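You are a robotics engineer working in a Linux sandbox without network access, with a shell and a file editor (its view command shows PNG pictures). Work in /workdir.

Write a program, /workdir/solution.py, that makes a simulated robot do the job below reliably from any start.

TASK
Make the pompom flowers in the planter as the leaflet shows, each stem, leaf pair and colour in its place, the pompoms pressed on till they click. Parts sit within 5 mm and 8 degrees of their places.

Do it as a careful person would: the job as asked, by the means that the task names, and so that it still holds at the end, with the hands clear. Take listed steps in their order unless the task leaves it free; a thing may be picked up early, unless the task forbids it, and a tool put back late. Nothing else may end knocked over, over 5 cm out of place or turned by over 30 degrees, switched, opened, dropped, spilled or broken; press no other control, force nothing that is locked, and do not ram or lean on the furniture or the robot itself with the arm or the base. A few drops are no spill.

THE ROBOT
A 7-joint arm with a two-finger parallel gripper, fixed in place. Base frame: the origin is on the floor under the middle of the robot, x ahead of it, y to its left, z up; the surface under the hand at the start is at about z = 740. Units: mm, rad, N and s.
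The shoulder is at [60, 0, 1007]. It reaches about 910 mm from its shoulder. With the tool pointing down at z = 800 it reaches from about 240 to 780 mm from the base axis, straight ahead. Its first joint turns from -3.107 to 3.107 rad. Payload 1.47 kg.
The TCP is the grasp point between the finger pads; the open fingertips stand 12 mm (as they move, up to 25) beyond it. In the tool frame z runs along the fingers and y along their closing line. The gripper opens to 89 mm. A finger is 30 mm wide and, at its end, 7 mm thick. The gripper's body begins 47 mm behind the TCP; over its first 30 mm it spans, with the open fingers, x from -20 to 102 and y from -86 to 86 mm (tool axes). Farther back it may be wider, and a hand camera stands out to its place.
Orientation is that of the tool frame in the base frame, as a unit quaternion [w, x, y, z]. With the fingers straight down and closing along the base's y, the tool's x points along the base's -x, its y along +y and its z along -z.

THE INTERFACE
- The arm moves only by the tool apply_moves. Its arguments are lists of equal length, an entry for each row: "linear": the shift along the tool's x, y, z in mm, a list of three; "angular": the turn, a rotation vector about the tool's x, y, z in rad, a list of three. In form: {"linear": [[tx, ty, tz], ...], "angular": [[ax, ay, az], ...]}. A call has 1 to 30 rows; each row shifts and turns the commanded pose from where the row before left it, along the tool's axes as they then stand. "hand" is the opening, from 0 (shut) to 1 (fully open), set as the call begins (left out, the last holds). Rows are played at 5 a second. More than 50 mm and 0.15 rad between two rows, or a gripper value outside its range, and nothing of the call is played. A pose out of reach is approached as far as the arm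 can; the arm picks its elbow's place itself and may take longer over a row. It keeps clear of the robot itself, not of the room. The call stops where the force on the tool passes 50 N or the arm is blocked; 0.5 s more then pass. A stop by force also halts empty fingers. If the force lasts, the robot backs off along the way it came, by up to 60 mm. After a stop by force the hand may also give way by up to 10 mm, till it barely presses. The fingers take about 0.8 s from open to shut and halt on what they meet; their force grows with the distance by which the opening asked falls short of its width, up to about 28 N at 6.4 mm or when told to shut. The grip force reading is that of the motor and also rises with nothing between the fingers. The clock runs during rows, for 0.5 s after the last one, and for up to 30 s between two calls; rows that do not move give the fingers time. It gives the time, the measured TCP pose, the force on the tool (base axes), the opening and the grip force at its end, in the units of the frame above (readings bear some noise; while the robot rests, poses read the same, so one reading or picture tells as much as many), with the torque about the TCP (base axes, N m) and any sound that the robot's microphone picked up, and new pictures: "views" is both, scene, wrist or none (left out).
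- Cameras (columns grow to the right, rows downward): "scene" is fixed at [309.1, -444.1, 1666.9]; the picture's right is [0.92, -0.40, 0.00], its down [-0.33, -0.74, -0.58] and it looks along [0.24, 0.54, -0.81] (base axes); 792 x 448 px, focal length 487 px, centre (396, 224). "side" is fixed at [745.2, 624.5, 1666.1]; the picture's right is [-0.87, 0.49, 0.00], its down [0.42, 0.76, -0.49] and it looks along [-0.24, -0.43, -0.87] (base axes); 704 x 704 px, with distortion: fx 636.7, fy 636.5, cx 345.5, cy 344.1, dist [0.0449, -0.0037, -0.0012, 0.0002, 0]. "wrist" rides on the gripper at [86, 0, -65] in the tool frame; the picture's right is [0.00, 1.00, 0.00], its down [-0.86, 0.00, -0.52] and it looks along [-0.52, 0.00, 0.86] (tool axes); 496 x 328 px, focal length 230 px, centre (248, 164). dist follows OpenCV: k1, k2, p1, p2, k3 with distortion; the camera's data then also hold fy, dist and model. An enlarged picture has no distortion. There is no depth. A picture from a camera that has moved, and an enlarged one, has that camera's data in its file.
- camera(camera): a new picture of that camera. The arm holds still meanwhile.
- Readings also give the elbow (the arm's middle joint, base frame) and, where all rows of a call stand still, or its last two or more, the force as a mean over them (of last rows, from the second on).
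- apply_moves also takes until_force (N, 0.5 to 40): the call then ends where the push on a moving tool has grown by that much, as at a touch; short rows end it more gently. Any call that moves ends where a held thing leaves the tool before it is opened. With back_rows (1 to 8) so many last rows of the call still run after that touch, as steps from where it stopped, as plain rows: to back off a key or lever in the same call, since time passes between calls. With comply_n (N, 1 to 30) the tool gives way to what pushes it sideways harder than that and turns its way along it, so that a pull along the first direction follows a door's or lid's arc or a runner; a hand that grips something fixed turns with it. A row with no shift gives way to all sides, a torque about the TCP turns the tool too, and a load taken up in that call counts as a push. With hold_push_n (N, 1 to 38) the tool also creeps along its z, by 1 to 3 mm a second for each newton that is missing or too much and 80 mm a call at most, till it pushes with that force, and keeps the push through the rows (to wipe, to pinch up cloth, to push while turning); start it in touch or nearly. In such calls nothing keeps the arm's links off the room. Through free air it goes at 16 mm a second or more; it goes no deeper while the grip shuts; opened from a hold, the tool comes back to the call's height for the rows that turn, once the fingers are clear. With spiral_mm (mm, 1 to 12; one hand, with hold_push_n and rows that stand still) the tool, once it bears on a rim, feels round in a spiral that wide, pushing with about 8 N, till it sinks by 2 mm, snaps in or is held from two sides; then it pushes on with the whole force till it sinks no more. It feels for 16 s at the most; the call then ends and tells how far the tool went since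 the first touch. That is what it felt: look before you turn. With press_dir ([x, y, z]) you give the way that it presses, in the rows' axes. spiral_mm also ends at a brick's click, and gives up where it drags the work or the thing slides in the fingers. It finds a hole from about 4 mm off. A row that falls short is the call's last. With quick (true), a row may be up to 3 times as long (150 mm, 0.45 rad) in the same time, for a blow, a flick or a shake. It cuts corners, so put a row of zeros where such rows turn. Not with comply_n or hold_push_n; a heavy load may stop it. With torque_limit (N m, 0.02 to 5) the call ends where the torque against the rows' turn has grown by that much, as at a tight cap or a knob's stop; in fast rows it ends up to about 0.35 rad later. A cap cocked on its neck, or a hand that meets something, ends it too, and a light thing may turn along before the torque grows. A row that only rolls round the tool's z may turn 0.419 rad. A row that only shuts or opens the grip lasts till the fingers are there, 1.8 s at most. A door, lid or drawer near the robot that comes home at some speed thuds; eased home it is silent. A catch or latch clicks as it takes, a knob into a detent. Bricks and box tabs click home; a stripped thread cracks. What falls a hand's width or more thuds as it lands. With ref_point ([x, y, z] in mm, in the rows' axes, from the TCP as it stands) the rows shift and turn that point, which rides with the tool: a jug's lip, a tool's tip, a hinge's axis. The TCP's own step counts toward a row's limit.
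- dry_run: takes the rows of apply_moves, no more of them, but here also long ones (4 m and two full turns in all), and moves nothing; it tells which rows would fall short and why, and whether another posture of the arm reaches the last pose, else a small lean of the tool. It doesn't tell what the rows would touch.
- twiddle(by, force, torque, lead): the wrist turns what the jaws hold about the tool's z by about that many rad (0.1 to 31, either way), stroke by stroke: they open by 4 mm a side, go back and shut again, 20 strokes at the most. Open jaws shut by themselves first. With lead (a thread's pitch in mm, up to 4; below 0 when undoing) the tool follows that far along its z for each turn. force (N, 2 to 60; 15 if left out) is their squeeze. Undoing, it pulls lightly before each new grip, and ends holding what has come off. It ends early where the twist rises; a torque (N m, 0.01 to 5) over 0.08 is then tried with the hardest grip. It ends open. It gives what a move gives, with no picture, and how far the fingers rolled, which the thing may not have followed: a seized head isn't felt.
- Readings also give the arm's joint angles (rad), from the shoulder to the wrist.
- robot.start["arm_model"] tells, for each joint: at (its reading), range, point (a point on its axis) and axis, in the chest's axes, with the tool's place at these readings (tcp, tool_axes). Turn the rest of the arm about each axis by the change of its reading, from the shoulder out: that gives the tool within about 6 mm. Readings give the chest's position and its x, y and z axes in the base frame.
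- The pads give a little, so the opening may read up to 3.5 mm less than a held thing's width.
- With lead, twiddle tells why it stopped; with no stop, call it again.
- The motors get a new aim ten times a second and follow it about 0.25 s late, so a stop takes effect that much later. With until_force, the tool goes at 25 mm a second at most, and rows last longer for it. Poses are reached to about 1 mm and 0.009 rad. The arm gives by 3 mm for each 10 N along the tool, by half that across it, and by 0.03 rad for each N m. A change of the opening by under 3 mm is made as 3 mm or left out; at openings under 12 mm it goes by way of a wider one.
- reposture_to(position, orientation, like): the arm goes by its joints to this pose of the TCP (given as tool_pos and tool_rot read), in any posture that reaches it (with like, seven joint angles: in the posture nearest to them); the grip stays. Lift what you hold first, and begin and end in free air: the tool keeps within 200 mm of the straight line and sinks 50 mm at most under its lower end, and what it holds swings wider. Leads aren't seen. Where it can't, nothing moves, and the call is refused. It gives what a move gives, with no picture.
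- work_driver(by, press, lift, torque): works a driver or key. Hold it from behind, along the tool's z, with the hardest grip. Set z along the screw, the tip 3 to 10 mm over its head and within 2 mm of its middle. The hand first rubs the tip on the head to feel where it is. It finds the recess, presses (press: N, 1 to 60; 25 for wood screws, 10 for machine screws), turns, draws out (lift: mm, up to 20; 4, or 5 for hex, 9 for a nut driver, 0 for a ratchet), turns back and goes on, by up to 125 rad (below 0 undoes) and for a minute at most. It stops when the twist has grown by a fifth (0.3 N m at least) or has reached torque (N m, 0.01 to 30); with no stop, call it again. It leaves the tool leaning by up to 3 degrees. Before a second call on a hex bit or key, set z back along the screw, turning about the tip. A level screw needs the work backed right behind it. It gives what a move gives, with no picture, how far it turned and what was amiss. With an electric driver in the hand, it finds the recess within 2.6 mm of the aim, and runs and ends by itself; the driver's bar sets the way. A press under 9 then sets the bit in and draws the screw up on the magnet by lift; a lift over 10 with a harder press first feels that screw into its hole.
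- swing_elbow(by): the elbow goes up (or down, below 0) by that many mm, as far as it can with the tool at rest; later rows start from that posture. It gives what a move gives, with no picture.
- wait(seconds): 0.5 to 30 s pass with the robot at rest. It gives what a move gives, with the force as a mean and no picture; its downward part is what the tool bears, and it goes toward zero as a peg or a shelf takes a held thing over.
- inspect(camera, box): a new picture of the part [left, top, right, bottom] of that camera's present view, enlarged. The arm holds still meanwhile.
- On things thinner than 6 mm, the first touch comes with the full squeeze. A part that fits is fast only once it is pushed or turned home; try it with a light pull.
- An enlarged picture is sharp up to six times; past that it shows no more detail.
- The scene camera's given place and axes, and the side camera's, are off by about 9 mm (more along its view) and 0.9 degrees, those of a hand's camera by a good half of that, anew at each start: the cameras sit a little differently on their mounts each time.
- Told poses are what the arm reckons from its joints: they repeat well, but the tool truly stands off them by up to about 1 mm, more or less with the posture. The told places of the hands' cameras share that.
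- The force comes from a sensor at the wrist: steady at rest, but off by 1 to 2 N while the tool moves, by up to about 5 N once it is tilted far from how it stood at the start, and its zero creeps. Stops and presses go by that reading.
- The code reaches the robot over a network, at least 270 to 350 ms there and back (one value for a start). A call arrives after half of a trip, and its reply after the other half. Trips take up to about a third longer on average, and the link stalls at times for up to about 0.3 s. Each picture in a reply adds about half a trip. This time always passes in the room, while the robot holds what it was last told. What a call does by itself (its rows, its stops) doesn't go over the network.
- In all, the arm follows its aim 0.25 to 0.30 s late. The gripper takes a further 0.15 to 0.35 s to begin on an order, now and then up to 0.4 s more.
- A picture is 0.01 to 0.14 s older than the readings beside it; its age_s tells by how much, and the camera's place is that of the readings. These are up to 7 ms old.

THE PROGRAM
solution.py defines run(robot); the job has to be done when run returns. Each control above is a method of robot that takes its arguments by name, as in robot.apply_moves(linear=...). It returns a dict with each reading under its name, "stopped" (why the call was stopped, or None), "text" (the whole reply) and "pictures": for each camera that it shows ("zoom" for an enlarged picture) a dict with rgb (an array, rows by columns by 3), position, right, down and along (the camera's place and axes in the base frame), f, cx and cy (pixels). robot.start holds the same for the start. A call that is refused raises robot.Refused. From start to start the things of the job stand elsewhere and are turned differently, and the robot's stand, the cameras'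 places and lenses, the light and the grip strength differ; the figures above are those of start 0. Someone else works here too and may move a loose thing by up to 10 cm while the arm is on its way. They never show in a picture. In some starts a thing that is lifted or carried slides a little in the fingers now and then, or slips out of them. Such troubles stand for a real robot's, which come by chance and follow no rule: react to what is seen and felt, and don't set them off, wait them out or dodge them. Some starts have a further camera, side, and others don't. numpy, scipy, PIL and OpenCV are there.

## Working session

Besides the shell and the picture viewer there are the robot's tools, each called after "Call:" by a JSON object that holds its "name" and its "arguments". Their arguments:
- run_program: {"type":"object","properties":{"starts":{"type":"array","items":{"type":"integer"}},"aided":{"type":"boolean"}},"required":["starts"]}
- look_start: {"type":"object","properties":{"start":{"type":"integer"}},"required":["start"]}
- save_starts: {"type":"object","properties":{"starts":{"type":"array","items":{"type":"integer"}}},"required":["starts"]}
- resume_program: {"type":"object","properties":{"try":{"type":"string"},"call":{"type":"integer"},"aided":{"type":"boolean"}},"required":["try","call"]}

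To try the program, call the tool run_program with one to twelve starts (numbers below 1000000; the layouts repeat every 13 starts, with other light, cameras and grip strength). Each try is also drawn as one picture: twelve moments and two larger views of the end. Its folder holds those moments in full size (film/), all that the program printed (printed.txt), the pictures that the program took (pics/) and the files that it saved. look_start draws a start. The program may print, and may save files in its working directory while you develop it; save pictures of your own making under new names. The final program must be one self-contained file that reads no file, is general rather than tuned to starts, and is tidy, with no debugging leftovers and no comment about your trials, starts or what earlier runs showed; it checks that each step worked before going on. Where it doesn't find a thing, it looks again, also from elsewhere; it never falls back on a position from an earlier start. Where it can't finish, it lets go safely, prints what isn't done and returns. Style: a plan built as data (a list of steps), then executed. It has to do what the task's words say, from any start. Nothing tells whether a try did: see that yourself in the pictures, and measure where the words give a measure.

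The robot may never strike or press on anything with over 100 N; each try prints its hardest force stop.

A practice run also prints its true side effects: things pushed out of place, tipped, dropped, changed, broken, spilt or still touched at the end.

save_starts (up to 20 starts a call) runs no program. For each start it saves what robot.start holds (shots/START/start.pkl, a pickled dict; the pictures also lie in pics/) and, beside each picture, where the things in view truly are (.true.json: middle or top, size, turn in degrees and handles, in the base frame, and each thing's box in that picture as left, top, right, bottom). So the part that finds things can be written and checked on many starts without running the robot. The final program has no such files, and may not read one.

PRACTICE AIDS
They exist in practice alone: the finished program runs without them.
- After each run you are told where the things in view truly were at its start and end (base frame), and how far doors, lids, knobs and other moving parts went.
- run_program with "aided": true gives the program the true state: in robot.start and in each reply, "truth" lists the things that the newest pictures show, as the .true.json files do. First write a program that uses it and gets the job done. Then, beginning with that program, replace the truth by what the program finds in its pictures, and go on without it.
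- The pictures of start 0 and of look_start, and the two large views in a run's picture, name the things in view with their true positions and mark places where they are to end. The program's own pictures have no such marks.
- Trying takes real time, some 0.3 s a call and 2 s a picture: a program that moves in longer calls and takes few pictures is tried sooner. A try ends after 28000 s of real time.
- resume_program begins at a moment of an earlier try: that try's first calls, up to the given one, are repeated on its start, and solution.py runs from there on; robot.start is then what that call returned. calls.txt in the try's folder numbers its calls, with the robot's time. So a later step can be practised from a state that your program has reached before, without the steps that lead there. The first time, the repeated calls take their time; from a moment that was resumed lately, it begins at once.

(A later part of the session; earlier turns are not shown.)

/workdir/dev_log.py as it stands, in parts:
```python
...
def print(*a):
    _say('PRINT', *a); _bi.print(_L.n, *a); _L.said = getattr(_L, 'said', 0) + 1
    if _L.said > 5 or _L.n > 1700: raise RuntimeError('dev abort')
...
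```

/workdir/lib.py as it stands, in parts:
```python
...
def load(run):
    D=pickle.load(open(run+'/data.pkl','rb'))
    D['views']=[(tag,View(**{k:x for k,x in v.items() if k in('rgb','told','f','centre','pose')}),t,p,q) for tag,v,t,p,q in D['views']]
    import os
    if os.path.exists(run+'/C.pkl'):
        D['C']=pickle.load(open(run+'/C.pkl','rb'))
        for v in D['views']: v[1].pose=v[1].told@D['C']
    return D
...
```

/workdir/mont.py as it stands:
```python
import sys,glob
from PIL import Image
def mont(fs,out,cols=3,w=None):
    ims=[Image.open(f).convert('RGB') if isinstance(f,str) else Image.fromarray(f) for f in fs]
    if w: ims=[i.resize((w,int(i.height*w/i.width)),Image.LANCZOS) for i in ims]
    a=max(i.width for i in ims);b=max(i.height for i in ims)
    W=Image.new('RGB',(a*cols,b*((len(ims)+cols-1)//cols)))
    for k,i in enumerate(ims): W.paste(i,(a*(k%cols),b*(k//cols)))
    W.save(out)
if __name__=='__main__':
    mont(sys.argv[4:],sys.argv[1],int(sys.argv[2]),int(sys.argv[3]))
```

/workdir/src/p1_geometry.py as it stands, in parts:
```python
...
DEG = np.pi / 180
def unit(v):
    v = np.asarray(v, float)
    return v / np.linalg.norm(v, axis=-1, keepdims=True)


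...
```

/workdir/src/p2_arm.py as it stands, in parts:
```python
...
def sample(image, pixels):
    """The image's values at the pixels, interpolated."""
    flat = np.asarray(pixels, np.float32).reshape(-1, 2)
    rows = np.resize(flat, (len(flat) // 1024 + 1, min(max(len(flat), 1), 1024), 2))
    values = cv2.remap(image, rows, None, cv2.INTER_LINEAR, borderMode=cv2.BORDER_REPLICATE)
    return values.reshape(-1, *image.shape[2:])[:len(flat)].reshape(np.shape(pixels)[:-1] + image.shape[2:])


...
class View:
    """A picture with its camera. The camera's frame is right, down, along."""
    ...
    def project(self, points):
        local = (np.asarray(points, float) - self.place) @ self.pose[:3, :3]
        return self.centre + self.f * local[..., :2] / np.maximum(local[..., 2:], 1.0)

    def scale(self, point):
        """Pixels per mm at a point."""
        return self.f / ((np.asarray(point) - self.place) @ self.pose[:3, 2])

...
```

```bash
cd /workdir; cat src/p7_planning.py src/p8_hand.py
```

```text
# ---------------------------------------------------------------- choosing grips

@dataclass
class Grip:
    hold: np.ndarray    # the part's pose in the tool frame
    width: float
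    cost: float
    firm: bool = True   # good enough to mount the part with
    opening: float = 0.0    # with which the fingers come and go


def pinches(contact, closing, width, angles, spots, firm=True):
    """Grips that close along an axis through a point of a part. The fingers come from the part's z
    (or y, if that is the axis), turned about the axis by an angle. spots: where on the pads the
    point may lie (how far behind their tips and beside their middle), with a cost for each."""
    straight = unit(closing[2] * closing - UP) if abs(closing[2]) < 0.9 else Y
    grips = []
    for angle, (depth, aside, cost) in product(angles, spots):
        z = turn(angle * DEG * closing) @ straight
        R = np.array([np.cross(closing, z), closing, z]).T
        for offset in {aside, -aside}:
            tool = pose(R, contact - R @ [offset, 0, fingertip(width) - depth])
            grips.append(Grip(inv(tool), width, cost, firm))
    return grips


@cache
def grips_of(kind):
    """What lies flat on the table is taken with the pads' corners, so that the hand can lean."""
    all_round, grips = range(-180, 180, 15), []
    if kind in STEMS:
        for closing, down in product(heading(np.arange(0, 360, 20) * DEG), (24, 37, 50)):
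            if kind.length - down > kind.shoulder + 19:
                contact, high = (kind.length - down) * UP, (50 - down) / 50
                grips += pinches(contact, closing, 8.0, (-60, -45, -30, -20, -10, 0, 10, 20, 30, 45, 60),
                                 [(17, 0, high), (9, 0, high + 0.8)])
                grips += pinches(contact, closing, 8.0, (-60, -45, -30, 30, 45, 60), [(6, 10, 1.5), (3, 12, 2)])
                grips += pinches(contact, closing, 8.0, (-90, 90), [(3, 0, 1)], firm=False)
    elif kind is LEAF:
        for side in (1, -1):
            grips += pinches(7 * UP, side * Y, 16.8, all_round,
                             [(depth, aside, (5 - depth) / 4 + 0.5 * (aside == 0))
                              for depth, aside in product((5, 3, 1), (0, 7))])
            grips += pinches(19.6 * UP, side * X, 67.3, all_round,
                             [(12, 0, 1), (7, 0, 1.4), (7, 7, 1.6), (5, 10, 2), (3, 12, 3)], firm=False)
            for slant, width in ((45, 19.8), (90, 14.0), (135, 19.8)):
                grips += pinches(7 * UP, turn(slant * DEG * X) @ Y * side, width, all_round,
                                 [(6, 0, 1), (3, 0, 1.8)], firm=False)
    else:
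        for closing in heading(np.arange(0, 360, 15) * DEG):
            grips += pinches(kind.middle, closing, 40.5, all_round, [(d, 0, (17 - d) / 12) for d in (17, 13, 9, 6)])
    return grips


def awkwardness(tools):
    """A cost for leaning the hand; infinite where it leans too far."""
    lean = np.arctan2(tools[..., 2, 0], -tools[..., 2, 2])
    roll = np.abs(tools[..., 2, 1])
    fine = (lean > -47 * DEG) & (lean < 66 * DEG) & (roll < 0.35)
    return np.where(fine, (lean / np.where(lean > 0, 0.8, 0.6)) ** 2 + (roll / 0.15) ** 2, np.inf)


def restlessness(kind, R):
    """A cost for laying a part on the table with these axes: low if it will stand upright, higher
    if it will lie so that it can be stood up next."""
    tilt = np.arccos(np.clip(R[..., 2, 2], -1, 1))
    if kind in STEMS:
        return 4 * np.abs(tilt - np.pi / 2)
    if kind is LEAF:
        on_its_side = (np.abs(R[..., 2, 0]) < 0.25) & (tilt < 105 * DEG)
        return np.where(tilt < 32 * DEG, (tilt / 0.25) ** 2, np.where(on_its_side, 9, 4 + 6 * np.maximum(tilt, 1.5)))
    return np.where(tilt < 20 * DEG, (tilt / 0.25) ** 2, 7 + 3 * np.maximum(tilt, 1.4))


class Planner:
    """Finds grips that let the hand both take a part and bring it to where it is wanted."""

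    def __init__(self, arm, scene):
        self.arm, self.scene = arm, scene

    def crowding(self, tools, width, opening, rise, without=None):
        """A cost for coming straight down by rise to each of the tool poses and working the fingers
        there; infinite where the arm doesn't reach or something is in the way."""
        arm, costs = self.arm, np.full(len(tools), np.inf)
        standing = self.scene.standing(without)
        balls = np.vstack([finger_balls(width), finger_balls((width + opening) / 2), hand_balls(opening)])
        ground = clearance(tools, balls, self.scene.supports(), 2)
        index = np.flatnonzero(ground > 0.2)
        gaps = 3 + 2.5 * ground[index]
        for height in np.linspace(0, rise, 4):
            if len(index):
                gaps = np.minimum(gaps, clearance(shifted(tools[index], height * UP), balls, standing, 8))
                index, gaps = index[gaps > 1.5], gaps[gaps > 1.5]
        if len(index):
            postures, good = arm.kinematics.inverse(tools[index])
            good &= arm.kinematics.inverse(shifted(tools[index], rise * UP), postures)[1]
            good &= arm.forearm_gaps(postures, standing + [TABLE_TOP]) > 10
            costs[index[good]] = (3 * (1 - gaps / 8) ** 2 + 0.05 * postures[:, 6] ** 2)[good]
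        return costs

    def picks(self, part, rise):
        """The grips with which the hand can take the part where it lies, with what that costs."""
        grips, found = grips_of(part.kind), []
        for width in {grip.width for grip in grips}:
            group = [grip for grip in grips if grip.width == width]
            holds = inv(np.array([grip.hold for grip in group]))
            costs = awkwardness(part.pose @ holds) + [grip.cost for grip in group]
            index = np.flatnonzero(np.isfinite(costs))
            if len(index):
                index = index[clearance(holds[index], body_balls(width), part.kind.solids, 3) > 1]
            if not len(index):
                continue
            spares = np.array([17.0, 9.0])
            options = [self.crowding(part.pose @ holds[index], width, width + spare, rise, part) for spare in spares]
            options[1] += 1
            for i, spare, cost in zip(index, spares[np.argmin(options, axis=0)], np.min(options, axis=0)):
                if np.isfinite(cost):
                    found.append(replace(group[i], cost=costs[i] + cost, opening=width + spare))
        return found

    def best_place(self, grip, tools, costs, rise):
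        """Of the tool poses for letting go, the cheapest that the hand can take, and its cost."""
        costs = costs + awkwardness(tools)
        order, best = np.argsort(costs)[:np.isfinite(costs).sum()], (np.inf, None)
        for batch in np.array_split(order, len(order) // 60 + 1):
            if not len(batch) or costs[batch[0]] + 0.3 >= best[0]:
                break
            totals = costs[batch] + self.crowding(tools[batch], grip.width, grip.width + 14, rise)
            best = min(best, (totals.min(), tools[batch[totals.argmin()]]), key=lambda b: b[0])
        return best

    def choose(self, picks, places, rise):
        """The pick that, with the best of the places it allows, costs least. None if there is none."""
        bounds = []
        for grip in picks:
            tools, costs = places(grip)
            bounds.append(grip.cost + (costs + awkwardness(tools)).min())
        best = (np.inf, None)
        for tries, i in enumerate(np.argsort(bounds)):
            if bounds[i] + 0.5 >= best[0] or tries > (25 if best[1] else 120):
                break
            cost = picks[i].cost + self.best_place(picks[i], *places(picks[i]), rise)[0]
            best = min(best, (cost, picks[i]), key=lambda b: b[0])
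        return best[1]

    def table_places(self, kind, near):
        """A function that gives, for a grip, tool poses that lay the part on free table, and their costs."""
        spots = np.array(self.scene.free_spots(near)).reshape(-1, 3)
        if not len(spots):
            raise Trouble("no free place on the table")
        leant = hand_down(0, np.outer(np.arange(-45, 61, 7.5) * -DEG, Y))
        spins = pose(turn(np.outer(np.arange(0, 360, 30) * DEG, UP)), spots[:, None]).reshape(-1, 4, 4)
        spot_costs = np.repeat(0.25 * np.arange(len(spots)), 12)

        def places(grip):
            axes = leant @ grip.hold[:3, :3]
            origins = -axes @ kind.middle * [1, 1, 0] - (axes[:, 2] @ kind.points.T).min(1)[:, None] * UP
            tools = pose(axes, origins) @ inv(grip.hold)
            balls = hand_balls(grip.width)
            lift = np.maximum(0, 1.5 - (apply(tools, balls[:, :3])[..., 2] - balls[:, 3]).min(1))
            costs = restlessness(kind, axes) + np.where(lift < 12, lift / 2, np.inf)
            tools = (spins[:, None] @ shifted(tools, lift[:, None] * UP)).reshape(-1, 4, 4)
            # What is left lying should point across the arm, as the hand leans farthest that way.
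            along = np.sum((tools @ grip.hold)[:, :2, 2] * unit(tools[:, :2, 3]), 1)
            return tools, (spot_costs[:, None] + costs).ravel() + 4 * along ** 2

        return places


# ---------------------------------------------------------------- taking parts and laying them down

RISE = 50.0     # the hand comes to a part, and leaves it, straight up and down by this much


class Hand:
    """Takes parts, watches how they sit in the fingers, and lays them down."""

    def __init__(self, finder, planner):
        self.finder, self.planner = finder, planner
        self.arm, self.eye, self.scene = finder.arm, finder.eye, finder.scene
        self.kind = self.grip = None
        self.felt = None    # the hold as it follows from touches, without the last picture's say

    @property
    def load(self):
        return Thing(self.kind, self.arm.pose @ self.grip.hold)

    @property
    def empty(self):
        return self.kind is None or not -7 < self.arm.opening - self.grip.width < 4

    def note_hold(self, T):
        """Notes that the load is now at the pose T."""
        self.grip = replace(self.grip, hold=inv(self.arm.pose) @ T)
        self.arm.load = carried(self.grip.hold, self.kind.balls)

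    def sighted(self, part, view):
        """The part as a picture shows it just before it is gripped."""
        fit = self.finder.refit(part, [view], 4, (2, 2, 0.3, 0.005, 0.005, 0.03))
        if fit.length < 40:
            return part
        seen = Thing(part.kind, fit.pose)
        if fit.share < 0.45 or norm(seen.centre - part.centre) > 5:
            raise Trouble(f"the {part.kind.name} isn't where it was")
        return seen

    def from_overhead(self, part, axes):
        """A pompom is placed best by a steep picture, taken with the hand turned as for the grip."""
        direction = from_above(azimuth(axes[:, 0]), 76 * DEG)
        for distance in (160, 220, 280) if part.kind in POMPOMS else ():
            if view := self.eye.look(part.centre, 25, part.centre + distance * direction, axes=axes[None]):
                return self.sighted(part, view)
        return None

    def close_on(self, part, grip):
        """Brings the open fingers round a part and shuts them on it."""
        arm, axes = self.arm, (part.pose @ inv(grip.hold))[:3, :3]
        arm.jaws(grip.opening)
        overhead = self.from_overhead(part, axes)
        part = overhead or part
        arm.travel(shifted(part.pose @ inv(grip.hold), RISE * UP))
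        seen = self.sighted(part, self.eye.close_up(part.points, 12))
        part = overhead if overhead and norm(seen.centre - overhead.centre) < 2.5 else seen
        goal = (part.pose @ inv(grip.hold))[:3, 3]
        arm.ease(np.zeros(3), goal - 2 * UP)
        if norm(arm.pose[:3, 3] - goal) > 3:
            raise Trouble(f"something is in the way of the {part.kind.name}")
        if not -7 < arm.jaws(0) - grip.width < 4:
            raise Trouble(f"the fingers missed the {part.kind.name}")
        return part

    def take(self, part, grip):
        part = self.close_on(part, grip)
        self.kind, self.grip = part.kind, grip
        self.note_hold(part.pose)
        self.felt = self.grip.hold
        self.scene.loose = [other for other in self.scene.loose if norm(other.centre - part.centre) > 8]
        if stopped := self.arm.shift(RISE * UP, 5, until_force=25)["stopped"]:
            raise Trouble(f"the {part.kind.name} doesn't come up: {stopped}")

    def gauge(self, view):
        """Corrects the hold by a picture of the load, which may have slid in the fingers."""
        arm = self.arm
        view = replace(view, blind=view.blot(carried(arm.pose, balls_in_view(arm.opening) + [0, 0, 0, 1])))
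        across = unit(np.cross(arm.pose[:3, 1], UP))
        frame = pose(np.array([across, np.cross(UP, across), UP]).T, apply(arm.pose, [0, 0, 10]))
        part = Thing(self.kind, arm.pose @ self.felt)
        sideways = 0.3 if self.kind in POMPOMS else 0.7
        fit = self.finder.refit(part, [view], 3, (sideways, 1.5, 1, 0.01, 0.03, 0.02), frame=frame)
        if fit.share < 0.6:
            loose = self.finder.refit(part, [view], 12, (4, 1.5, 6, 0.02, 0.25, 0.05), frame=frame)
            if loose.share > fit.share + 0.1:
                fit, self.felt = loose, inv(arm.pose) @ loose.pose
        if self.empty or fit.share < 0.35:
            raise Trouble(f"the {self.kind.name} isn't seen in the fingers")
        self.note_hold(fit.pose)

    def let_go(self, rise):
        """Opens the fingers and draws straight up."""
        arm = self.arm
        arm.jaws(arm.opening + 14)
        self.kind, arm.load = None, NO_LOAD
        if stopped := arm.shift(rise * UP, 5, until_force=6)["stopped"]:
            raise Trouble("the hand doesn't come free: " + stopped)

    def lay_down(self):
        """Lays the load on free table, upright if the grip allows."""
        arm, kind = self.arm, self.kind
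        places = self.planner.table_places(kind, self.scene.planter[:3, 3])
        _, tool = self.planner.best_place(self.grip, *places(self.grip), RISE)
        if tool is None:
            raise Trouble(f"no place is found for the {kind.name}")
        arm.travel(shifted(tool, 15 * UP))
        if self.empty:
            raise Trouble(f"the {kind.name} slipped out of the fingers")
        arm.shift(-20 * UP, 1.5, until_force=3)
        self.scene.loose.append(replace(self.load, doubt=np.inf))
        self.scene.upright[kind] = self.load.tilt < 20 * DEG
        self.let_go(RISE)

    def rearrange(self, part, picks):
        """Lays a part down so that it is handier. A ball can be taken any way round, if need be."""
        places = self.planner.table_places(part.kind, self.scene.planter[:3, 3])
        grip = self.planner.choose(picks, places, RISE)
        if grip is None and part.kind in POMPOMS and part.tilt > 0.01:
            ball = Thing(part.kind, pose(p=part.centre - part.kind.middle))
            self.rearrange(ball, self.planner.picks(ball, RISE))
            self.scene.upright[part.kind] = False
        elif grip is None:
            raise Trouble(f"the {part.kind.name} can't be taken where it lies")
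        else:
            self.take(part, grip)
            self.lay_down()

    def free(self):
        """Draws the hand up out of the way, lays down what it holds, and opens it."""
        arm, kind = self.arm, self.kind
        if self.empty:
            self.kind, arm.load = None, NO_LOAD
            arm.jaws(arm.opening + 14)
        arm.shift(np.clip(SKY - arm.lowest(arm.pose), 0, 110) * UP, 5, until_force=10)
        if self.kind in POMPOMS:    # laid down askew, it shows where its socket truly is
            self.note_hold(self.load.pose @ pose(turn(self.grip.hold[1, :3] * 50 * DEG)))
        if self.kind:
            self.lay_down()
        self.scene.upright[kind] = False
        arm.shift(np.clip(SKY - arm.lowest(arm.pose), 0, 250) * UP, until_force=10)
        arm.jaws(FULL_OPEN)
```

```bash
cd /workdir; cat src/p9_build.py; cat dev_log.py; cat lib.py; cat lg.sh; cat ed.py
```

```text
# ---------------------------------------------------------------- building the flowers

# Where a part that doesn't go in at once is tried next, along the tool's x and y.
FEELING = [(0, 0), (0, 0), (1.6, 0), (-1.6, 0), (0, 1.6), (0, -1.6), (3.2, 0), (-3.2, 0)]


class Builder:
    """Carries out the steps of the plan."""

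    def __init__(self, robot):
        self.scene = Scene()
        self.arm = Arm(robot, self.scene.solids)
        self.eye = Eye(self.arm)
        self.finder = Finder(self.eye, self.scene)
        self.planner = Planner(self.arm, self.scene)
        self.hand = Hand(self.finder, self.planner)
        self.clicked = set()
        self.turns, self.troubles = Counter(), Counter()

    def yaw_error(self, step):
        return wrap(azimuth(self.scene.planted[step][:3, 0]) - step.yaw * DEG, np.pi)

    def done(self, step):
        if step not in self.scene.planted:
            return False
        if step.kind is LEAF:
            return abs(self.yaw_error(step)) < min(3.5 + 0.25 * self.turns[step], 6.5) * DEG
        return step.kind in STEMS or step in self.clicked

    def advance(self, step):
        """Does the next thing that the step lacks."""
        if step not in self.scene.planted:
            self.clicked.discard(step)
            self.fetch(step)
            self.mount(step)
        elif step.kind is LEAF:
            self.turn_flower(step)
        else:
            self.press(step)

    def work_through(self, steps):
        """Works till the steps are done and a look at the whole row bears it out. False if it gives up."""
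        checked = False
        while True:
            step = next((step for step in steps if not self.done(step)), None)
            if step is None and checked:
                return True
            if self.troubles[step] > 7:
                return False
            try:
                if self.scene.stale:
                    self.hand.free()
                    self.finder.survey()
                elif step:
                    self.advance(step)
                else:
                    self.finder.check_row()
                checked = step is None
            except (Trouble, self.arm.robot.Refused) as trouble:
                print(f"{step or 'checking the row'}: {trouble}")
                self.troubles[step] += 1
                self.scene.stale, checked = True, False

    def hover_height(self, kind, grip):
        """How high a part so held must stay for the camera to see the place below it; None if none will do."""
        heights = np.array([40, 55, 75, 100.0])
        balls = np.vstack([balls_in_view(grip.width), carried(grip.hold, kind.balls)])
        seen = self.eye.sees(apply(grip.hold, -np.outer(heights, UP)), 1.0, balls)
        return heights[seen.argmax()] if seen.any() else None

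    def camouflage(self, step):
        """For each 10 degrees of the camera's bearing, a cost for green behind the end of the step's stem."""
        scene = self.scene
        if step.kind not in POMPOMS:
            return np.zeros(36)
        stem = Thing(step.stem.kind, scene.planter @ step.stem.place)
        ways = from_above(np.arange(0, 360, 10) * DEG, np.array([48, 57, 66]) * DEG)
        behind = apply(stem.pose, stem.kind.length * UP) - np.multiply.outer(np.arange(20, 140, 4), ways)
        gaps = [part.distance(behind).min(0) for part in scene.parts(but=stem) if part.kind not in POMPOMS]
        return np.clip(1 - np.min(gaps + [np.full(len(ways), 12)], 0) / 12, 0, 1).reshape(3, 36).sum(0)

    def places(self, step):
        """A function that gives, for a grip, tool poses that put the part in its place, and their costs.
        A leaf pair may be let go a little early; it slides down the rest of the way."""
        if step.kind is LEAF:
            yaws, lifts = np.array(list(product((0, np.pi), (0.5, 6, 13, 20)))).T
        else:
            yaws, lifts = np.arange(0, 360, 10) * DEG, np.zeros(36)
        poses = self.scene.planter @ step.place @ pose(turn(np.outer(yaws, UP)), np.outer(lifts, UP))
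        camouflage = self.camouflage(step)

        def places(grip):
            tools = poses @ inv(grip.hold)
            return tools, lifts / 8 + camouflage[np.round(azimuth(tools[:, :3, 0]) / (10 * DEG)).astype(int)]

        return places

    def fetch(self, step):
        """Takes a part for the step, in a grip that it can be mounted with."""
        kind = step.kind
        for _ in range(5):
            part = self.finder.locate(kind)
            picks = self.planner.picks(part, RISE)
            fit = [replace(grip, cost=grip.cost + height / 60) for grip in picks
                   if grip.firm and (kind not in POMPOMS or part.tilt < 0.01)
                   and (height := self.hover_height(kind, grip))]
            if grip := self.planner.choose(fit, self.places(step), step.stroke + 40):
                return self.hand.take(part, grip)
            self.hand.rearrange(part, picks)
        raise Trouble(f"the {kind.name} can't be stood up")

    def aim(self, step, view):
        """Where the view shows the hole or the stem's end, and the way up from there; None if it doesn't."""
        scene, palette = self.scene, self.finder.palette
        if step.kind in STEMS:
            rim = hole_rim(scene.planter, step.hole)
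            pixel = find_hole(view, palette, rim, 5)
            return None if pixel is None else (view.at_height(pixel, rim[2]) + 0.8 * UP, UP)
        stem = step.stem.kind
        foot = scene.planter @ step.stem.place
        fit = self.finder.refit(Thing(stem, foot), [view], 5, (1.5, 1.5, 0.3, 0.03, 0.03, 1e-5), frame=pose(p=foot[:3, 3]))
        return (apply(fit.pose, stem.length * UP), fit.pose[:3, 2]) if fit.share > 0.5 else None

    def line_up(self, step):
        """Holds the part upright over its place. Gives the entry, the way up from it, and how far
        above its place the part is to be let go."""
        arm, hand, scene = self.arm, self.hand, self.scene
        for _ in range(5):
            tools, costs = self.places(step)(hand.grip)
            place = apply(scene.planter, step.place[:3, 3])
            over_it = norm((hand.load.pose[:3, 3] - place)[:2]) < 20
            costs = costs + over_it * 3 * norm(rotvec(tools[:, :3, :3] @ arm.pose[:3, :3].T))
            _, tool = self.planner.best_place(hand.grip, tools, costs, step.stroke + 40)
            if tool is None:
                raise Trouble(f"the {step.kind.name} can't be brought to its place in this grip")
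            lift = (tool @ hand.grip.hold)[2, 3] - place[2]
            if not over_it:
                arm.travel(shifted(tool, (SKY - arm.lowest(tool)) * UP))
                if not self.finder.planter_in_place(self.eye.picture()):
                    self.finder.find_planter_again()
                    continue
            arm.travel(shifted(tool, (step.stroke - lift + (self.hover_height(step.kind, hand.grip) or 55)) * UP))
            view = self.eye.close_up(np.vstack([hand.load.points, place + step.stroke * UP,
                                                hole_rim(scene.planter, step.hole)]), 8)
            hand.gauge(view)
            target = self.aim(step, view)
            if target is None:
                self.finder.find_planter_again()
            elif step.kind in POMPOMS or hand.load.tilt < 1.5 * DEG:
                return *target, lift
        raise Trouble(f"the {step.kind.name} can't be lined up with its place")

    def lower(self, entry, axis, stroke):
        """Lowers the load onto the entry and on, first gently, then firmly. Gives how deep it went."""
        arm, hand = self.arm, self.hand
        arm.ease(hand.grip.hold[:3, 3], entry)
        for force in (4, 9):
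            depth = (entry - hand.load.pose[:3, 3]) @ axis
            stopped = arm.shift((depth - stroke) * axis, 2, until_force=force)["stopped"]
            depth = (entry - hand.load.pose[:3, 3]) @ axis
            if hand.empty:
                raise Trouble(f"the {hand.kind.name} slipped out of the fingers")
            if not stopped or depth > stroke - 5:
                break
        return depth

    def mount(self, step):
        """Puts the held part in its place, lets go and looks whether it is there."""
        arm, hand, scene, snaps = self.arm, self.hand, self.scene, self.arm.snaps
        for x, y in FEELING:
            entry, axis, lift = self.line_up(step)
            entry = entry + arm.pose[:3, :2] @ [x, y] * [1, 1, 0]
            stroke = step.stroke - lift + 2 * (step.kind in STEMS)
            depth = self.lower(entry, axis, stroke)
            if depth > stroke - 6:
                break
            if depth < 4:
                hand.felt = inv(arm.pose) @ shifted(arm.pose @ hand.felt, (depth - 0.5) * UP)
            arm.shift((depth + 15) * axis, 3, until_force=8)
        else:
            raise Trouble(f"the {step.kind.name} doesn't go on")
        scene.planted[step] = step.place
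        if step.kind in POMPOMS and arm.snaps > snaps:
            self.clicked.add(step)
        hand.let_go(depth + 45)
        self.confirm(step)

    def confirm(self, step):
        view = self.eye.close_up(self.scene.planted_part(step).points, 15)
        if not (self.finder.inspect(step, [view]) or self.finder.inspect_closely(step)):
            raise Trouble(f"the {step.kind.name} isn't seen in its place")

    def press(self, step):
        """Presses a pompom down with the shut fingers, each time harder, till it clicks."""
        arm, snaps = self.arm, self.arm.snaps
        top = self.scene.planted_part(step).centre + (POMPOM_RADIUS + CLICK_STROKE) * UP
        tools = pose(hand_down(np.arange(0, 360, 10) * DEG), top + (fingertip(0) + 8) * UP)
        costs = norm(rotvec(tools[:, :3, :3] @ arm.pose[:3, :3].T))
        _, tool = self.planner.best_place(Grip(np.eye(4), 0, 0), tools, costs, 20)
        if tool is None:
            raise Trouble(f"the {step.kind.name} can't be reached from above")
        arm.jaws(0)
        arm.travel(shifted(tool, 8 * UP))
        arm.ease(fingertip(0) * UP, top + 2 * UP)
        for force in (12, 24, 38):
            if arm.snaps == snaps:
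                arm.shift(-(apply(arm.pose, fingertip(0) * UP)[2] - top[2] + 8 + 0.3 * force) * UP, 1, until_force=force)
        arm.shift(60 * UP, 5)
        if arm.snaps == snaps:
            raise Trouble(f"the {step.kind.name} doesn't click")
        self.clicked.add(step)
        self.confirm(step)

    def turn_flower(self, step):
        """A leaf pair that has swung aside is turned back with its stem, by the top of the flower."""
        arm, scene = self.arm, self.scene
        self.turns[step] += 1
        if self.turns[step] > 20:
            raise Trouble("the leaves don't stay as they are turned")
        top = scene.flower(step.hole)[-1]
        part = scene.planted_part(step.stem if top is step else top)
        grip = min(self.planner.picks(part, RISE), key=lambda grip: grip.cost, default=None)
        if grip is None:
            raise Trouble("the flower can't be gripped")
        about = pose(p=self.hand.close_on(part, grip).centre)
        arm.line(about @ pose(turn(-self.yaw_error(step) * UP)) @ inv(about) @ arm.pose, until_force=8)
        self.hand.let_go(RISE + 20)
        if not self.finder.inspect_closely(step):
            raise Trouble("the leaves aren't seen")


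def run(robot):
    builder = Builder(robot)
    arm = builder.arm
    arm.square_up(pose(hand_down(np.pi / 2 * np.sign(-arm.joints[6])), [480, arm.pose[1, 3] / 2, SKY + 110]))
    for count in accumulate(map(len, PANELS)):
        if not builder.work_through(PLAN[:count]):
            break
    try:
        builder.hand.free()
    except (Trouble, robot.Refused) as trouble:
        print(f"The hand isn't free: {trouble}")
    undone = [str(step) for step in PLAN if not builder.done(step)]
    print("Not done: " + ", ".join(undone) if undone else "All five flowers are built.")


# ================= development logging (not part of the solution)
import pickle as _pk, time as _tm, traceback as _tb, functools as _ft, builtins as _bi
np.set_printoptions(precision=1, suppress=True, linewidth=200)
class _L:
    out = None; n = 0; truth = []; t = 0; pics = 0; views = {}
def _say(*a):
    if _L.out: _bi.print('%4d %5.0f' % (_L.n, _L.t), *a, file=_L.out, flush=True)
def print(*a):
    _say('PRINT', *a); _bi.print(_L.n, *a); _L.said = getattr(_L, 'said', 0) + 1
    if _L.said > 5 or _L.n > 1700: raise RuntimeError('dev abort')
def _tr(r):
    t = r.get('truth')
    if t is None: return
    t = t['things'] if isinstance(t, dict) else t
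    if t: _L.truth = t
class _Proxy:
    def __init__(self, robot, record=True):
        self._r = robot; self.start = robot.start; self.Refused = robot.Refused; _tr(robot.start)
        self._f = _L.rec = open('rec.pkl', 'wb') if record else None
        self._dump('start', {}, robot.start)
    def _dump(self, name, kw, r):
        if not self._f: return
        r = dict(r); r['pictures'] = {k: {**p, 'rgb': None} for k, p in (r.get('pictures') or {}).items()}
        _pk.dump((name, kw, r), self._f); self._f.flush()
    def __getattr__(self, name):
        def call(**kw):
            r = getattr(self._r, name)(**kw); _L.n += 1; _L.t = r.get('t', _L.t); _tr(r); self._dump(name, kw, r)
            _L.pics += bool(r.get('pictures'))
            heard = [l for l in r['text'].splitlines() if l.startswith('heard')]
            if r.get('stopped') or heard:
                _say('   !', np.array(r['tool_pos']), 'F', r['wrist_force'], 'op', r['opening'], (r['stopped'] or '')[:110], *heard)
            return r
        return call
def _true(part, k=None):
    name = 'pompom head' if part.kind in POMPOMS else part.kind.name
    c = [t for t in _L.truth if t['name'] == name]
    if not c: return ''
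    t = min(c, key=lambda t: norm(part.centre - t['centre']))
    s = ' err%s tilt %s' % (part.centre - t['centre'], t['tilt'])
    return s + (' dyaw %.1f' % (wrap(azimuth(part.pose[:3, 0]) - t['yaw'] * DEG, np.pi) / DEG) if part.kind is LEAF else '')
def _d(x):
    if isinstance(x, Thing): return '<%s %s tilt %.1f%s%s>' % (x.kind.name, x.centre, x.tilt / DEG, ' yaw %.0f' % (azimuth(x.pose[:3, 0]) / DEG) if x.kind not in POMPOMS + STEMS else '', _true(x))
    if isinstance(x, Grip): return '<grip w%.0f o%.0f cost %.1f at %s axis %s>' % (x.width, x.opening, x.cost, x.hold[:3, 3], np.round(x.hold[:3, 2] * 100))
    if isinstance(x, Kind): return x.name
    if isinstance(x, View): return 'V%d' % getattr(x, 'n', 0)
    if isinstance(x, Fit): return '<fit %.2f>' % x.share
    if isinstance(x, (list, tuple)): return '[' + ' '.join(_d(y) for y in x[:16]) + ']'
    if isinstance(x, np.ndarray): return str(x[:3, 3]) if x.shape == (4, 4) else str(x) if x.size < 5 else 'array%s' % (x.shape,)
    if isinstance(x, float): return '%.2f' % x
    if type(x).__name__ == 'Step': return '%s@%d' % (x.kind.name, x.hole)
    if callable(x): return 'f'
    return str(x)[:60]
def _trace(cls, names):
    for name in names.split():
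        if not hasattr(cls, name): continue
        def wrap_(f, name=name):
            @_ft.wraps(f)
            def g(self, *a, **k):
                t0 = _tm.process_time(); n0 = _L.n
                try: r = f(self, *a, **k)
                except Exception as e:
                    _say(name, *map(_d, a), 'RAISED', repr(e)[:150]); raise
                _say(name, *map(_d, a), '->', _d(r), '(from %d, cpu %.1f)' % (n0, _tm.process_time() - t0)); return r
            return g
        setattr(cls, name, wrap_(getattr(cls, name)))
_view_of = Eye.view_of
def _vo(self, picture):
    v = _view_of(self, picture); v.n = _L.n
    if _L.rec: _pk.dump(('view', dict(n=_L.n, told=v.told, f=v.f, centre=v.centre, pose=v.pose, tool=self.arm.pose, opening=self.arm.opening, load=self.arm.load), None), _L.rec); _L.rec.flush()
    return v
Eye.view_of = _vo
_refit = Finder.refit
def _rf(self, part, views, reach, trust, **o):
    f = _refit(self, part, views, reach, trust, **o)
    if len(views) == 1 or part.kind is LEAF:
        new = Thing(part.kind, f.pose)
        _say('    refit%d' % len(views), 'share %.2f len %.0f' % (f.share, f.length), 'moved', new.centre - part.centre, 'turned', rotvec(f.pose[:3, :3] @ part.pose[:3, :3].T) / DEG, _d(new))
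    return f
Finder.refit = _rf
import io as _io, base64 as _b64, zlib as _zl
_OBJ = [*STEMS, LEAF, *POMPOMS, PLANTER, LEAFLET, *BOARDS, *PLAN]
_CLS = dict(Thing=Thing, Solid=Solid, Palette=Palette)
class _Pk(_pk.Pickler):
    def persistent_id(self, o):
        for k, c in _CLS.items():
            if o is c: return k
        return next((i for i, x in enumerate(_OBJ) if x is o), None)
class _Up(_pk.Unpickler):
    def persistent_load(self, i): return _CLS[i] if isinstance(i, str) else _OBJ[i]
def _save(b):
    if not _L.rec or b.hand.kind: return
    f = _io.BytesIO(); _Pk(f).dump((b.scene.__dict__, b.eye.correction, b.finder.palette, b.finder.surveys, b.clicked))
    _pk.dump(('state', dict(n=_L.n, data=_b64.b85encode(_zl.compress(f.getvalue()))), None), _L.rec); _L.rec.flush()
_STATE = None
_init = Builder.__init__
def _bi2(self, robot):
    _init(self, robot); _L.builder = self
    if _STATE:
        d, self.eye.correction, self.finder.palette, self.finder.surveys, self.clicked = _Up(_io.BytesIO(_zl.decompress(_b64.b85decode(_STATE)))).load()
        self.scene.__dict__.update(d); self.arm.square_up = lambda T: None
        work = self.work_through
        self.work_through = lambda steps: all(map(self.done, steps)) and len(steps) < len(PLAN) or work(steps)
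Builder.__init__ = _bi2
_adv = Builder.advance
def _ad(self, step):
    _save(self); _say('== advance', _d(step), 'turn %.1f' % (self.yaw_error(step) / DEG) if step.kind is LEAF and step in self.scene.planted else ''); return _adv(self, step)
Builder.advance = _ad
_loc = Finder.locate
def _lo(self, kind):
    _save(_L.builder); return _loc(self, kind)
Finder.locate = _lo
_trace(Finder, 'survey calibrate examine locate orient inspect check_row find_planter_again planter_in_place')
_trace(Planner, 'choose')
if 'Hand' in globals():
    _trace(Hand, 'take lay_down rearrange free')
    _trace(Builder, 'lower press aim')
_run = run
def run(robot, record=True):
    _L.out = open('log.txt', 'w'); t0 = _tm.time()
    try: _run(_Proxy(robot, record))
    except Exception:
        _say(_tb.format_exc()); _bi.print(_tb.format_exc()[-300:] if 'dev abort' not in _tb.format_exc() else 'dev abort')
        if not record: raise
    _save(_L.builder); _bi.print('turns', sum(_L.builder.turns.values()), 'calls', _L.n, 'pics', _L.pics, 'sim %.0f real %.0f cpu %.0f' % (_L.t, _tm.time() - t0, _tm.process_time()))
import pickle,glob,sys,time
from mont import mont
for _f in sorted(glob.glob('/workdir/src/p*.py')): exec(compile(open(_f).read(),_f,'exec'))
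np.set_printoptions(precision=2,suppress=True,linewidth=170)
def load(run):
    D=pickle.load(open(run+'/data.pkl','rb'))
    D['views']=[(tag,View(**{k:x for k,x in v.items() if k in('rgb','told','f','centre','pose')}),t,p,q) for tag,v,t,p,q in D['views']]
    import os
    if os.path.exists(run+'/C.pkl'):
        D['C']=pickle.load(open(run+'/C.pkl','rb'))
        for v in D['views']: v[1].pose=v[1].told@D['C']
    return D
RUNS=sorted(glob.glob('runs/009_start*'))+['runs/008_start9']
def draw(v,T,pieces,k=2,col=(255,0,0),im=None):
    if im is None: im=cv2.resize(v.rgb,None,fx=k,fy=k,interpolation=cv2.INTER_CUBIC)
    p,n=outline(v,T,pieces,0.8)
    for u in (v.project(apply(T,p))+.5)*k-.5: cv2.circle(im,tuple(int(round(a)) for a in u),1,col,-1)
    return im
def blinded(v,p,opening=89):
    b=hand_balls(opening);b=b[b[:,2]>-50]+[0,0,0,2.5];v.blind=v.blot(carried(p,b));return v

from PIL import Image
import os
class Rec:
    def __init__(s,run):
        s.run=run if '/' in run else 'runs/'+run; s.calls=[]; s.meta={}; s.states={}
        f=open(s.run+'/rec.pkl','rb')
        while True:
            try: name,kw,r=pickle.load(f)
            except EOFError: break
            if name=='view': s.meta[kw['n']]=kw
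            elif name=='state': s.states[kw['n']]=kw['data']
            else: s.calls.append((name,kw,r))
        s.C=np.eye(4)
        if s.meta: m=s.meta[max(s.meta)]; s.C=inv(m['told'])@m['pose']
    def rgb(s,n,cam=None):
        if not hasattr(s,'files'):
            fs=sorted(glob.glob(s.run+'/pics/*.png'),key=lambda f:int(os.path.basename(f).split('_')[0]))
            fs=[f for f in fs if int(os.path.basename(f).split('_')[0])>0]; ns=s.pics()
            if len(fs)!=len(ns): print('pics',len(fs),'calls with pictures',len(ns))
            s.files=dict(zip(ns,fs))
        return np.array(Image.open(s.files[n]).convert('RGB'))
    def reply(s,n):
        r=dict(s.calls[n][2]); r['pictures']={k:{**p,'rgb':s.rgb(n,k) if n else None} for k,p in r['pictures'].items()}; return r
    def last(s,n):
        while 'opening' not in s.calls[n][2]: n-=1
        return s.calls[n][2]
    def tool(s,n):
        r=s.last(n);w,x,y,z=r['tool_rot'];return pose(Rotation.from_quat([x,y,z,w]).as_matrix(),r['tool_pos'])
    def view(s,n,load=True):
        r=s.reply(n); v=View.of(list(r['pictures'].values())[0],s.C); v.n=n
        b=hand_balls(s.last(n)['opening']);b=b[b[:,2]>-50]
        if load and n in s.meta: b=np.vstack([b,s.meta[n]['load']])
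        v.blind=v.blot(carried(s.tool(n),b+[0,0,0,2])); return v
    def pics(s,a=0,b=10**6): return [n for n,c in enumerate(s.calls) if a<=n<=b and n and c[2]['pictures']]
    def truth(s,n):
        t=s.calls[n][2].get('truth'); return t['things'] if isinstance(t,dict) else t
    def palette(s): return Palette([s.view(n) for n in s.pics()[1:5]])
    def recalibrate(s):
        P=s.pics();pal=s.palette();W=[n for n in P[1:] if s.calls[n][0]=='camera' and n<16]
        pl=find_planter([s.view(n) for n in W],pal);s.C=np.eye(4)
        s.C,s.planter=calibrate([s.view(n) for n in P if W[-1]<n<=W[-1]+12 and s.calls[n][0]=='inspect'][:5],pal,pl)
class Replay:
    """Feeds a record back to the program."""
    class Refused(Exception): pass
    class End(BaseException): pass
    def __init__(s,rec,upto=10**6): s.rec=rec;s.n=0;s.upto=upto;s.start=rec.reply(0)
    def __getattr__(s,name):
        def call(**kw):
            s.n+=1
            if s.n>min(s.upto,len(s.rec.calls)-1) or s.rec.calls[s.n][0]!=name: raise Replay.End(s.n,name)
            return s.rec.reply(s.n)
        return call
def show(rec,ns,out='v/a.png',cols=3,w=None): mont([rec.rgb(n) for n in ns],out,cols,w)
import io,base64,zlib,types
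def state(R,n):
    """A builder-like namespace with the scene saved at or before call n."""
    OBJ=[*STEMS,LEAF,*POMPOMS,PLANTER,LEAFLET,*BOARDS,*PLAN];CLS=dict(Thing=Thing,Solid=Solid,Palette=Palette)
    class Up(pickle.Unpickler):
        def persistent_load(s,i): return CLS[i] if isinstance(i,str) else OBJ[i]
    n=max(k for k in R.states if k<=n)
    d,C,pal,_,clicked=Up(io.BytesIO(zlib.decompress(base64.b85decode(R.states[n])))).load()
    class Robot:
        start=R.reply(0)
        def camera(s,**k): return R.reply(1)
    b=Builder(Robot());b.scene.__dict__.update(d);b.eye.correction=C;b.finder.palette=pal;b.clicked=clicked;b.arm.note(R.last(n));return b
#!/bin/bash
# lg.sh run from to [pattern to drop]
awk -v a=$2 -v b=$3 '$1>=a && $1<=b' runs/$1/log.txt | grep -v "${4:-refit[23]\|examine\|orient\|planter_in_place.*True\|inspect.*True\| do .*None}" | sed -E 's/choose \[.*\] f [0-9.]+ /choose /; s/(rearrange <[^>]*>) \[.*\] (->|RAISED)/\1 \2/; s/stopped in row [0-9]+: the force on the tool changed by as much as was asked; the commanded pose now lies on the r[a-z ]*/touch/; s/, cpu 0\.[0-9]\)/)/; s/ +/ /g' | cut -c1-${W:-190}
def sub(f,a,b,n=1):
    f='/workdir/src/'+f if f[0]=='p' else '/workdir/'+f
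    s=open(f).read(); assert s.count(a)>=1,(f,a); open(f,'w').write(s.replace(a,b) if n==0 else s.replace(a,b,n))
def cut(f,a,b,new):
    f='/workdir/src/'+f if f[0]=='p' else '/workdir/'+f
    s=open(f).read(); i=s.index(a); j=s.index(b,i+1) if b else len(s); open(f,'w').write(s[:i]+new+s[j:])
```

```bash
cd /workdir; cat t33.py; cat mont.py; python - <<'E' 2>&1 | tail -100 | cut -c1-200
from lib import *
D=pickle.load(open('pomp.pkl','rb'))
print(type(D),len(D)); print(type(D[0])); 
d=D[0]
print([type(x) for x in (d.values() if isinstance(d,dict) else d)])
if isinstance(d,dict): print(d.keys())
E
```

```text
# dataset of pompom close-ups with truth
exec(open('lib.py').read())
import re
out=[]
for run in sorted(glob.glob('runs/02[2-9]_start*')+glob.glob('runs/018_start*')):
    if not os.path.exists(run+'/rec.pkl'): continue
    L=open(run+'/log.txt').read().splitlines()
    if not any(' orient ' in l for l in L): continue
    R=Rec(run);pal=R.palette()
    for l in L:
        m=re.match(r'\s*(\d+)\s+\d+ orient <(\w+) pompom \[(.*?)\] tilt ([\d.]+) err\[.*?\] tilt (\d+)> \[(.*?)\]',l)
        if not m: continue
        n=int(m[1]);c=np.array(m[3].split(),float);ns=[int(x[1:]) for x in m[6].split()];ns=ns+R.pics(ns[-1]+1,n)
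        t=min([t for t in R.truth(ns[0]) if t['name']=='pompom head'],key=lambda t:norm(c-t['centre']))
        V=[R.view(k) for k in ns]
        for v in V: v.__dict__.pop('smooth',None)
        out.append(dict(run=run[5:],n=n,colour=m[2],centre=c,est=float(m[4]),tilt=int(m[5]),truth=t,chroma=pal.table_chroma,views=[dict(rgb=v.rgb,told=v.told,f=v.f,centre=v.centre,pose=v.pose) for v in V]))
pickle.dump(out,open('pomp.pkl','wb'))
for i,d in enumerate(out): print(i,d['run'][1:].replace('_start','/'),d['colour'][:3],len(d['views']),'%d>%d'%(d['tilt'],d['est']),'%.1f'%d['centre'][2],end=' | ')
import sys,glob
from PIL import Image
def mont(fs,out,cols=3,w=None):
    ims=[Image.open(f).convert('RGB') if isinstance(f,str) else Image.fromarray(f) for f in fs]
    if w: ims=[i.resize((w,int(i.height*w/i.width)),Image.LANCZOS) for i in ims]
    a=max(i.width for i in ims);b=max(i.height for i in ims)
    W=Image.new('RGB',(a*cols,b*((len(ims)+cols-1)//cols)))
    for k,i in enumerate(ims): W.paste(i,(a*(k%cols),b*(k//cols)))
    W.save(out)
if __name__=='__main__':
    mont(sys.argv[4:],sys.argv[1],int(sys.argv[2]),int(sys.argv[3]))
<class 'list'> 77
<class 'dict'>
[<class 'str'>, <class 'int'>, <class 'str'>, <class 'numpy.ndarray'>, <class 'float'>, <class 'int'>, <class 'dict'>, <class 'numpy.ndarray'>, <class 'list'>]
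dict_keys(['run', 'n', 'colour', 'centre', 'est', 'tilt', 'truth', 'chroma', 'views'])
```

```bash
cd /workdir; cat > t34.py <<'E'
exec(open('lib.py').read())
D=pickle.load(open('pomp.pkl','rb'))
def crop(v,c,s=150,r=27):
    p=v.project(c);k=v.scale(c)*r
    o=np.stack(np.meshgrid(*[np.linspace(-k,k,s)]*2),-1)
    return sample(v.rgb,p+o)
if __name__=='__main__':
    ims=[]
    for i in map(int,sys.argv[1:]):
        d=D[i]
        for j,v in enumerate(d['views'][:8]):
            v=View(**v);im=np.ascontiguousarray(crop(v,d['centre']))
            el=np.arcsin(unit(v.place-d['centre'])[2])/DEG
            cv2.putText(im,'%d.%d t%d e%d'%(i,j,d['tilt'],el),(2,12),0,0.42,(255,255,255),1);ims.append(im)
    mont(ims,'v/a.png',9)
E
python -c "
import pickle
D=pickle.load(open('/workdir/pomp.pkl','rb'))
for i,d in enumerate(D): print(i,d['run'][1:].replace('_start','/'),d['colour'][:3],len(d['views']),'%d>%d'%(d['tilt'],d['est']),end=' | ')
print(D[37]['truth'])"; python t34.py 36 37 38 39 40 45 64 32
```

```text
0 18/0 blu 3 0>0 | 1 18/0 yel 3 0>0 | 2 18/0 ora 3 0>0 | 3 18/0 pin 3 0>0 | 4 18/0 red 3 0>0 | 5 18/10 blu 3 0>0 | 6 18/10 yel 3 0>0 | 7 18/10 ora 3 0>0 | 8 18/12 blu 3 0>0 | 9 18/12 yel 3 0>0 | 10 18/12 yel 3 0>0 | 11 18/3 blu 3 0>0 | 12 18/3 yel 3 0>0 | 13 22/1 blu 3 0>0 | 14 22/1 yel 3 0>0 | 15 22/1 ora 3 0>0 | 16 22/1 pin 3 0>0 | 17 22/1 red 3 0>0 | 18 22/1 red 3 147>147 | 19 22/1 red 3 90>96 | 20 22/1 red 4 59>63 | 21 22/1 red 3 0>0 | 22 22/11 blu 3 0>0 | 23 22/11 yel 3 180>179 | 24 22/11 yel 6 90>91 | 25 22/11 yel 3 0>0 | 26 22/11 ora 3 0>0 | 27 22/11 pin 3 0>0 | 28 22/11 red 3 0>0 | 29 22/2 blu 3 0>0 | 30 22/2 yel 3 0>0 | 31 22/2 ora 3 0>0 | 32 22/2 pin 3 59>0 | 33 22/2 pin 3 91>98 | 34 22/4 blu 3 0>0 | 35 22/4 yel 3 0>0 | 36 22/4 ora 3 0>128 | 37 22/4 ora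 3 33>159 | 38 22/4 ora 3 90>130 | 39 22/4 ora 3 90>143 | 40 22/4 ora 3 60>128 | 41 22/4 ora 3 0>148 | 42 22/4 ora 3 59>131 | 43 22/4 ora 3 59>144 | 44 22/4 ora 3 59>142 | 45 22/4 ora 3 33>134 | 46 22/4 ora 3 59>141 | 47 22/4 ora 3 59>120 | 48 22/4 ora 3 91>97 | 49 22/4 ora 3 0>144 | 50 22/4 ora 3 59>134 | 51 22/4 ora 3 91>97 | 52 22/4 ora 3 0>143 | 53 22/4 ora 3 59>146 | 54 22/4 ora 3 90>141 | 55 22/4 ora 3 59>145 | 56 22/4 ora 3 33>139 | 57 22/4 ora 9 33>0 | 58 22/8 blu 5 59>60 | 59 22/8 blu 3 0>0 | 60 22/8 yel 3 147>150 | 61 22/8 yel 5 91>94 | 62 22/8 yel 3 0>0 | 63 22/8 ora 7 59>59 | 64 22/8 ora 3 33>0 | 65 22/8 ora 9 0>0 | 66 22/8 pin 3 0>0 | 67 22/8 red 3 90>94 | 68 22/8 red 3 0>0 | 69 22/9 blu 3 0>0 | 70 22/9 yel 3 0>0 | 71 22/9 ora 3 0>0 | 72 22/9 pin 3 90>95 | 73 22/9 pin 3 0>0 | 74 22/9 red 2 180>179 | 75 22/9 red 3 90>93 | 76 22/9 red 3 0>0 | {'name': 'pompom head', 'centre': [335.0, -381.0, 761.0], 'size': [42.0, 42.0, 41.0], 'yaw': -165.0, 'tilt': 33, 'foot_top_z': [730.0, 792.0]}
```

View /workdir/v/a.png

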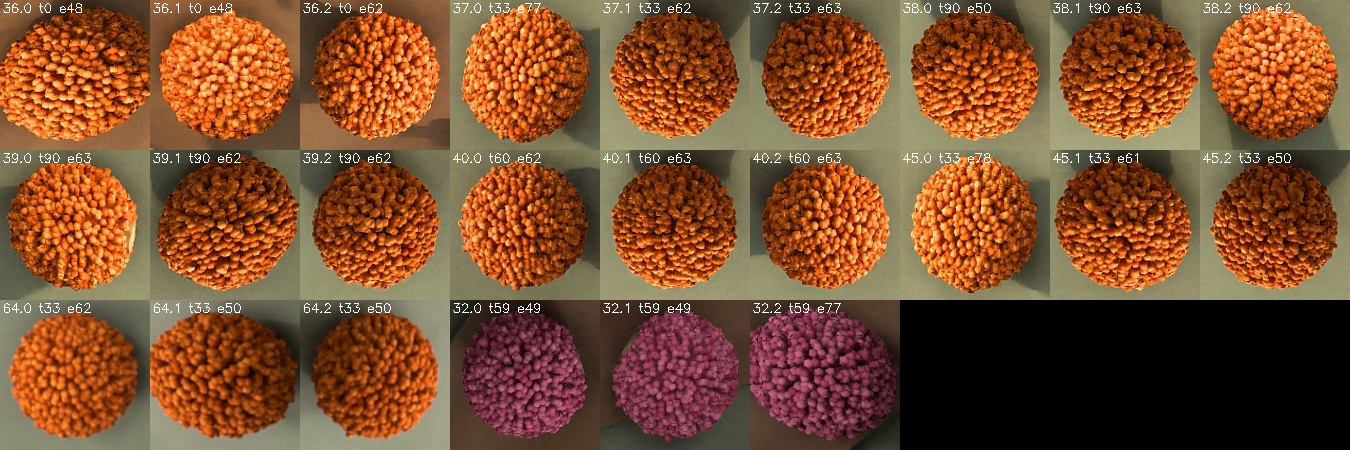

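```bash
cd /workdir; python t34.py 18 19 20 23 24 33 48 51 54 58 60 61 63 67 72 74 75
```

```text
(no output)
```

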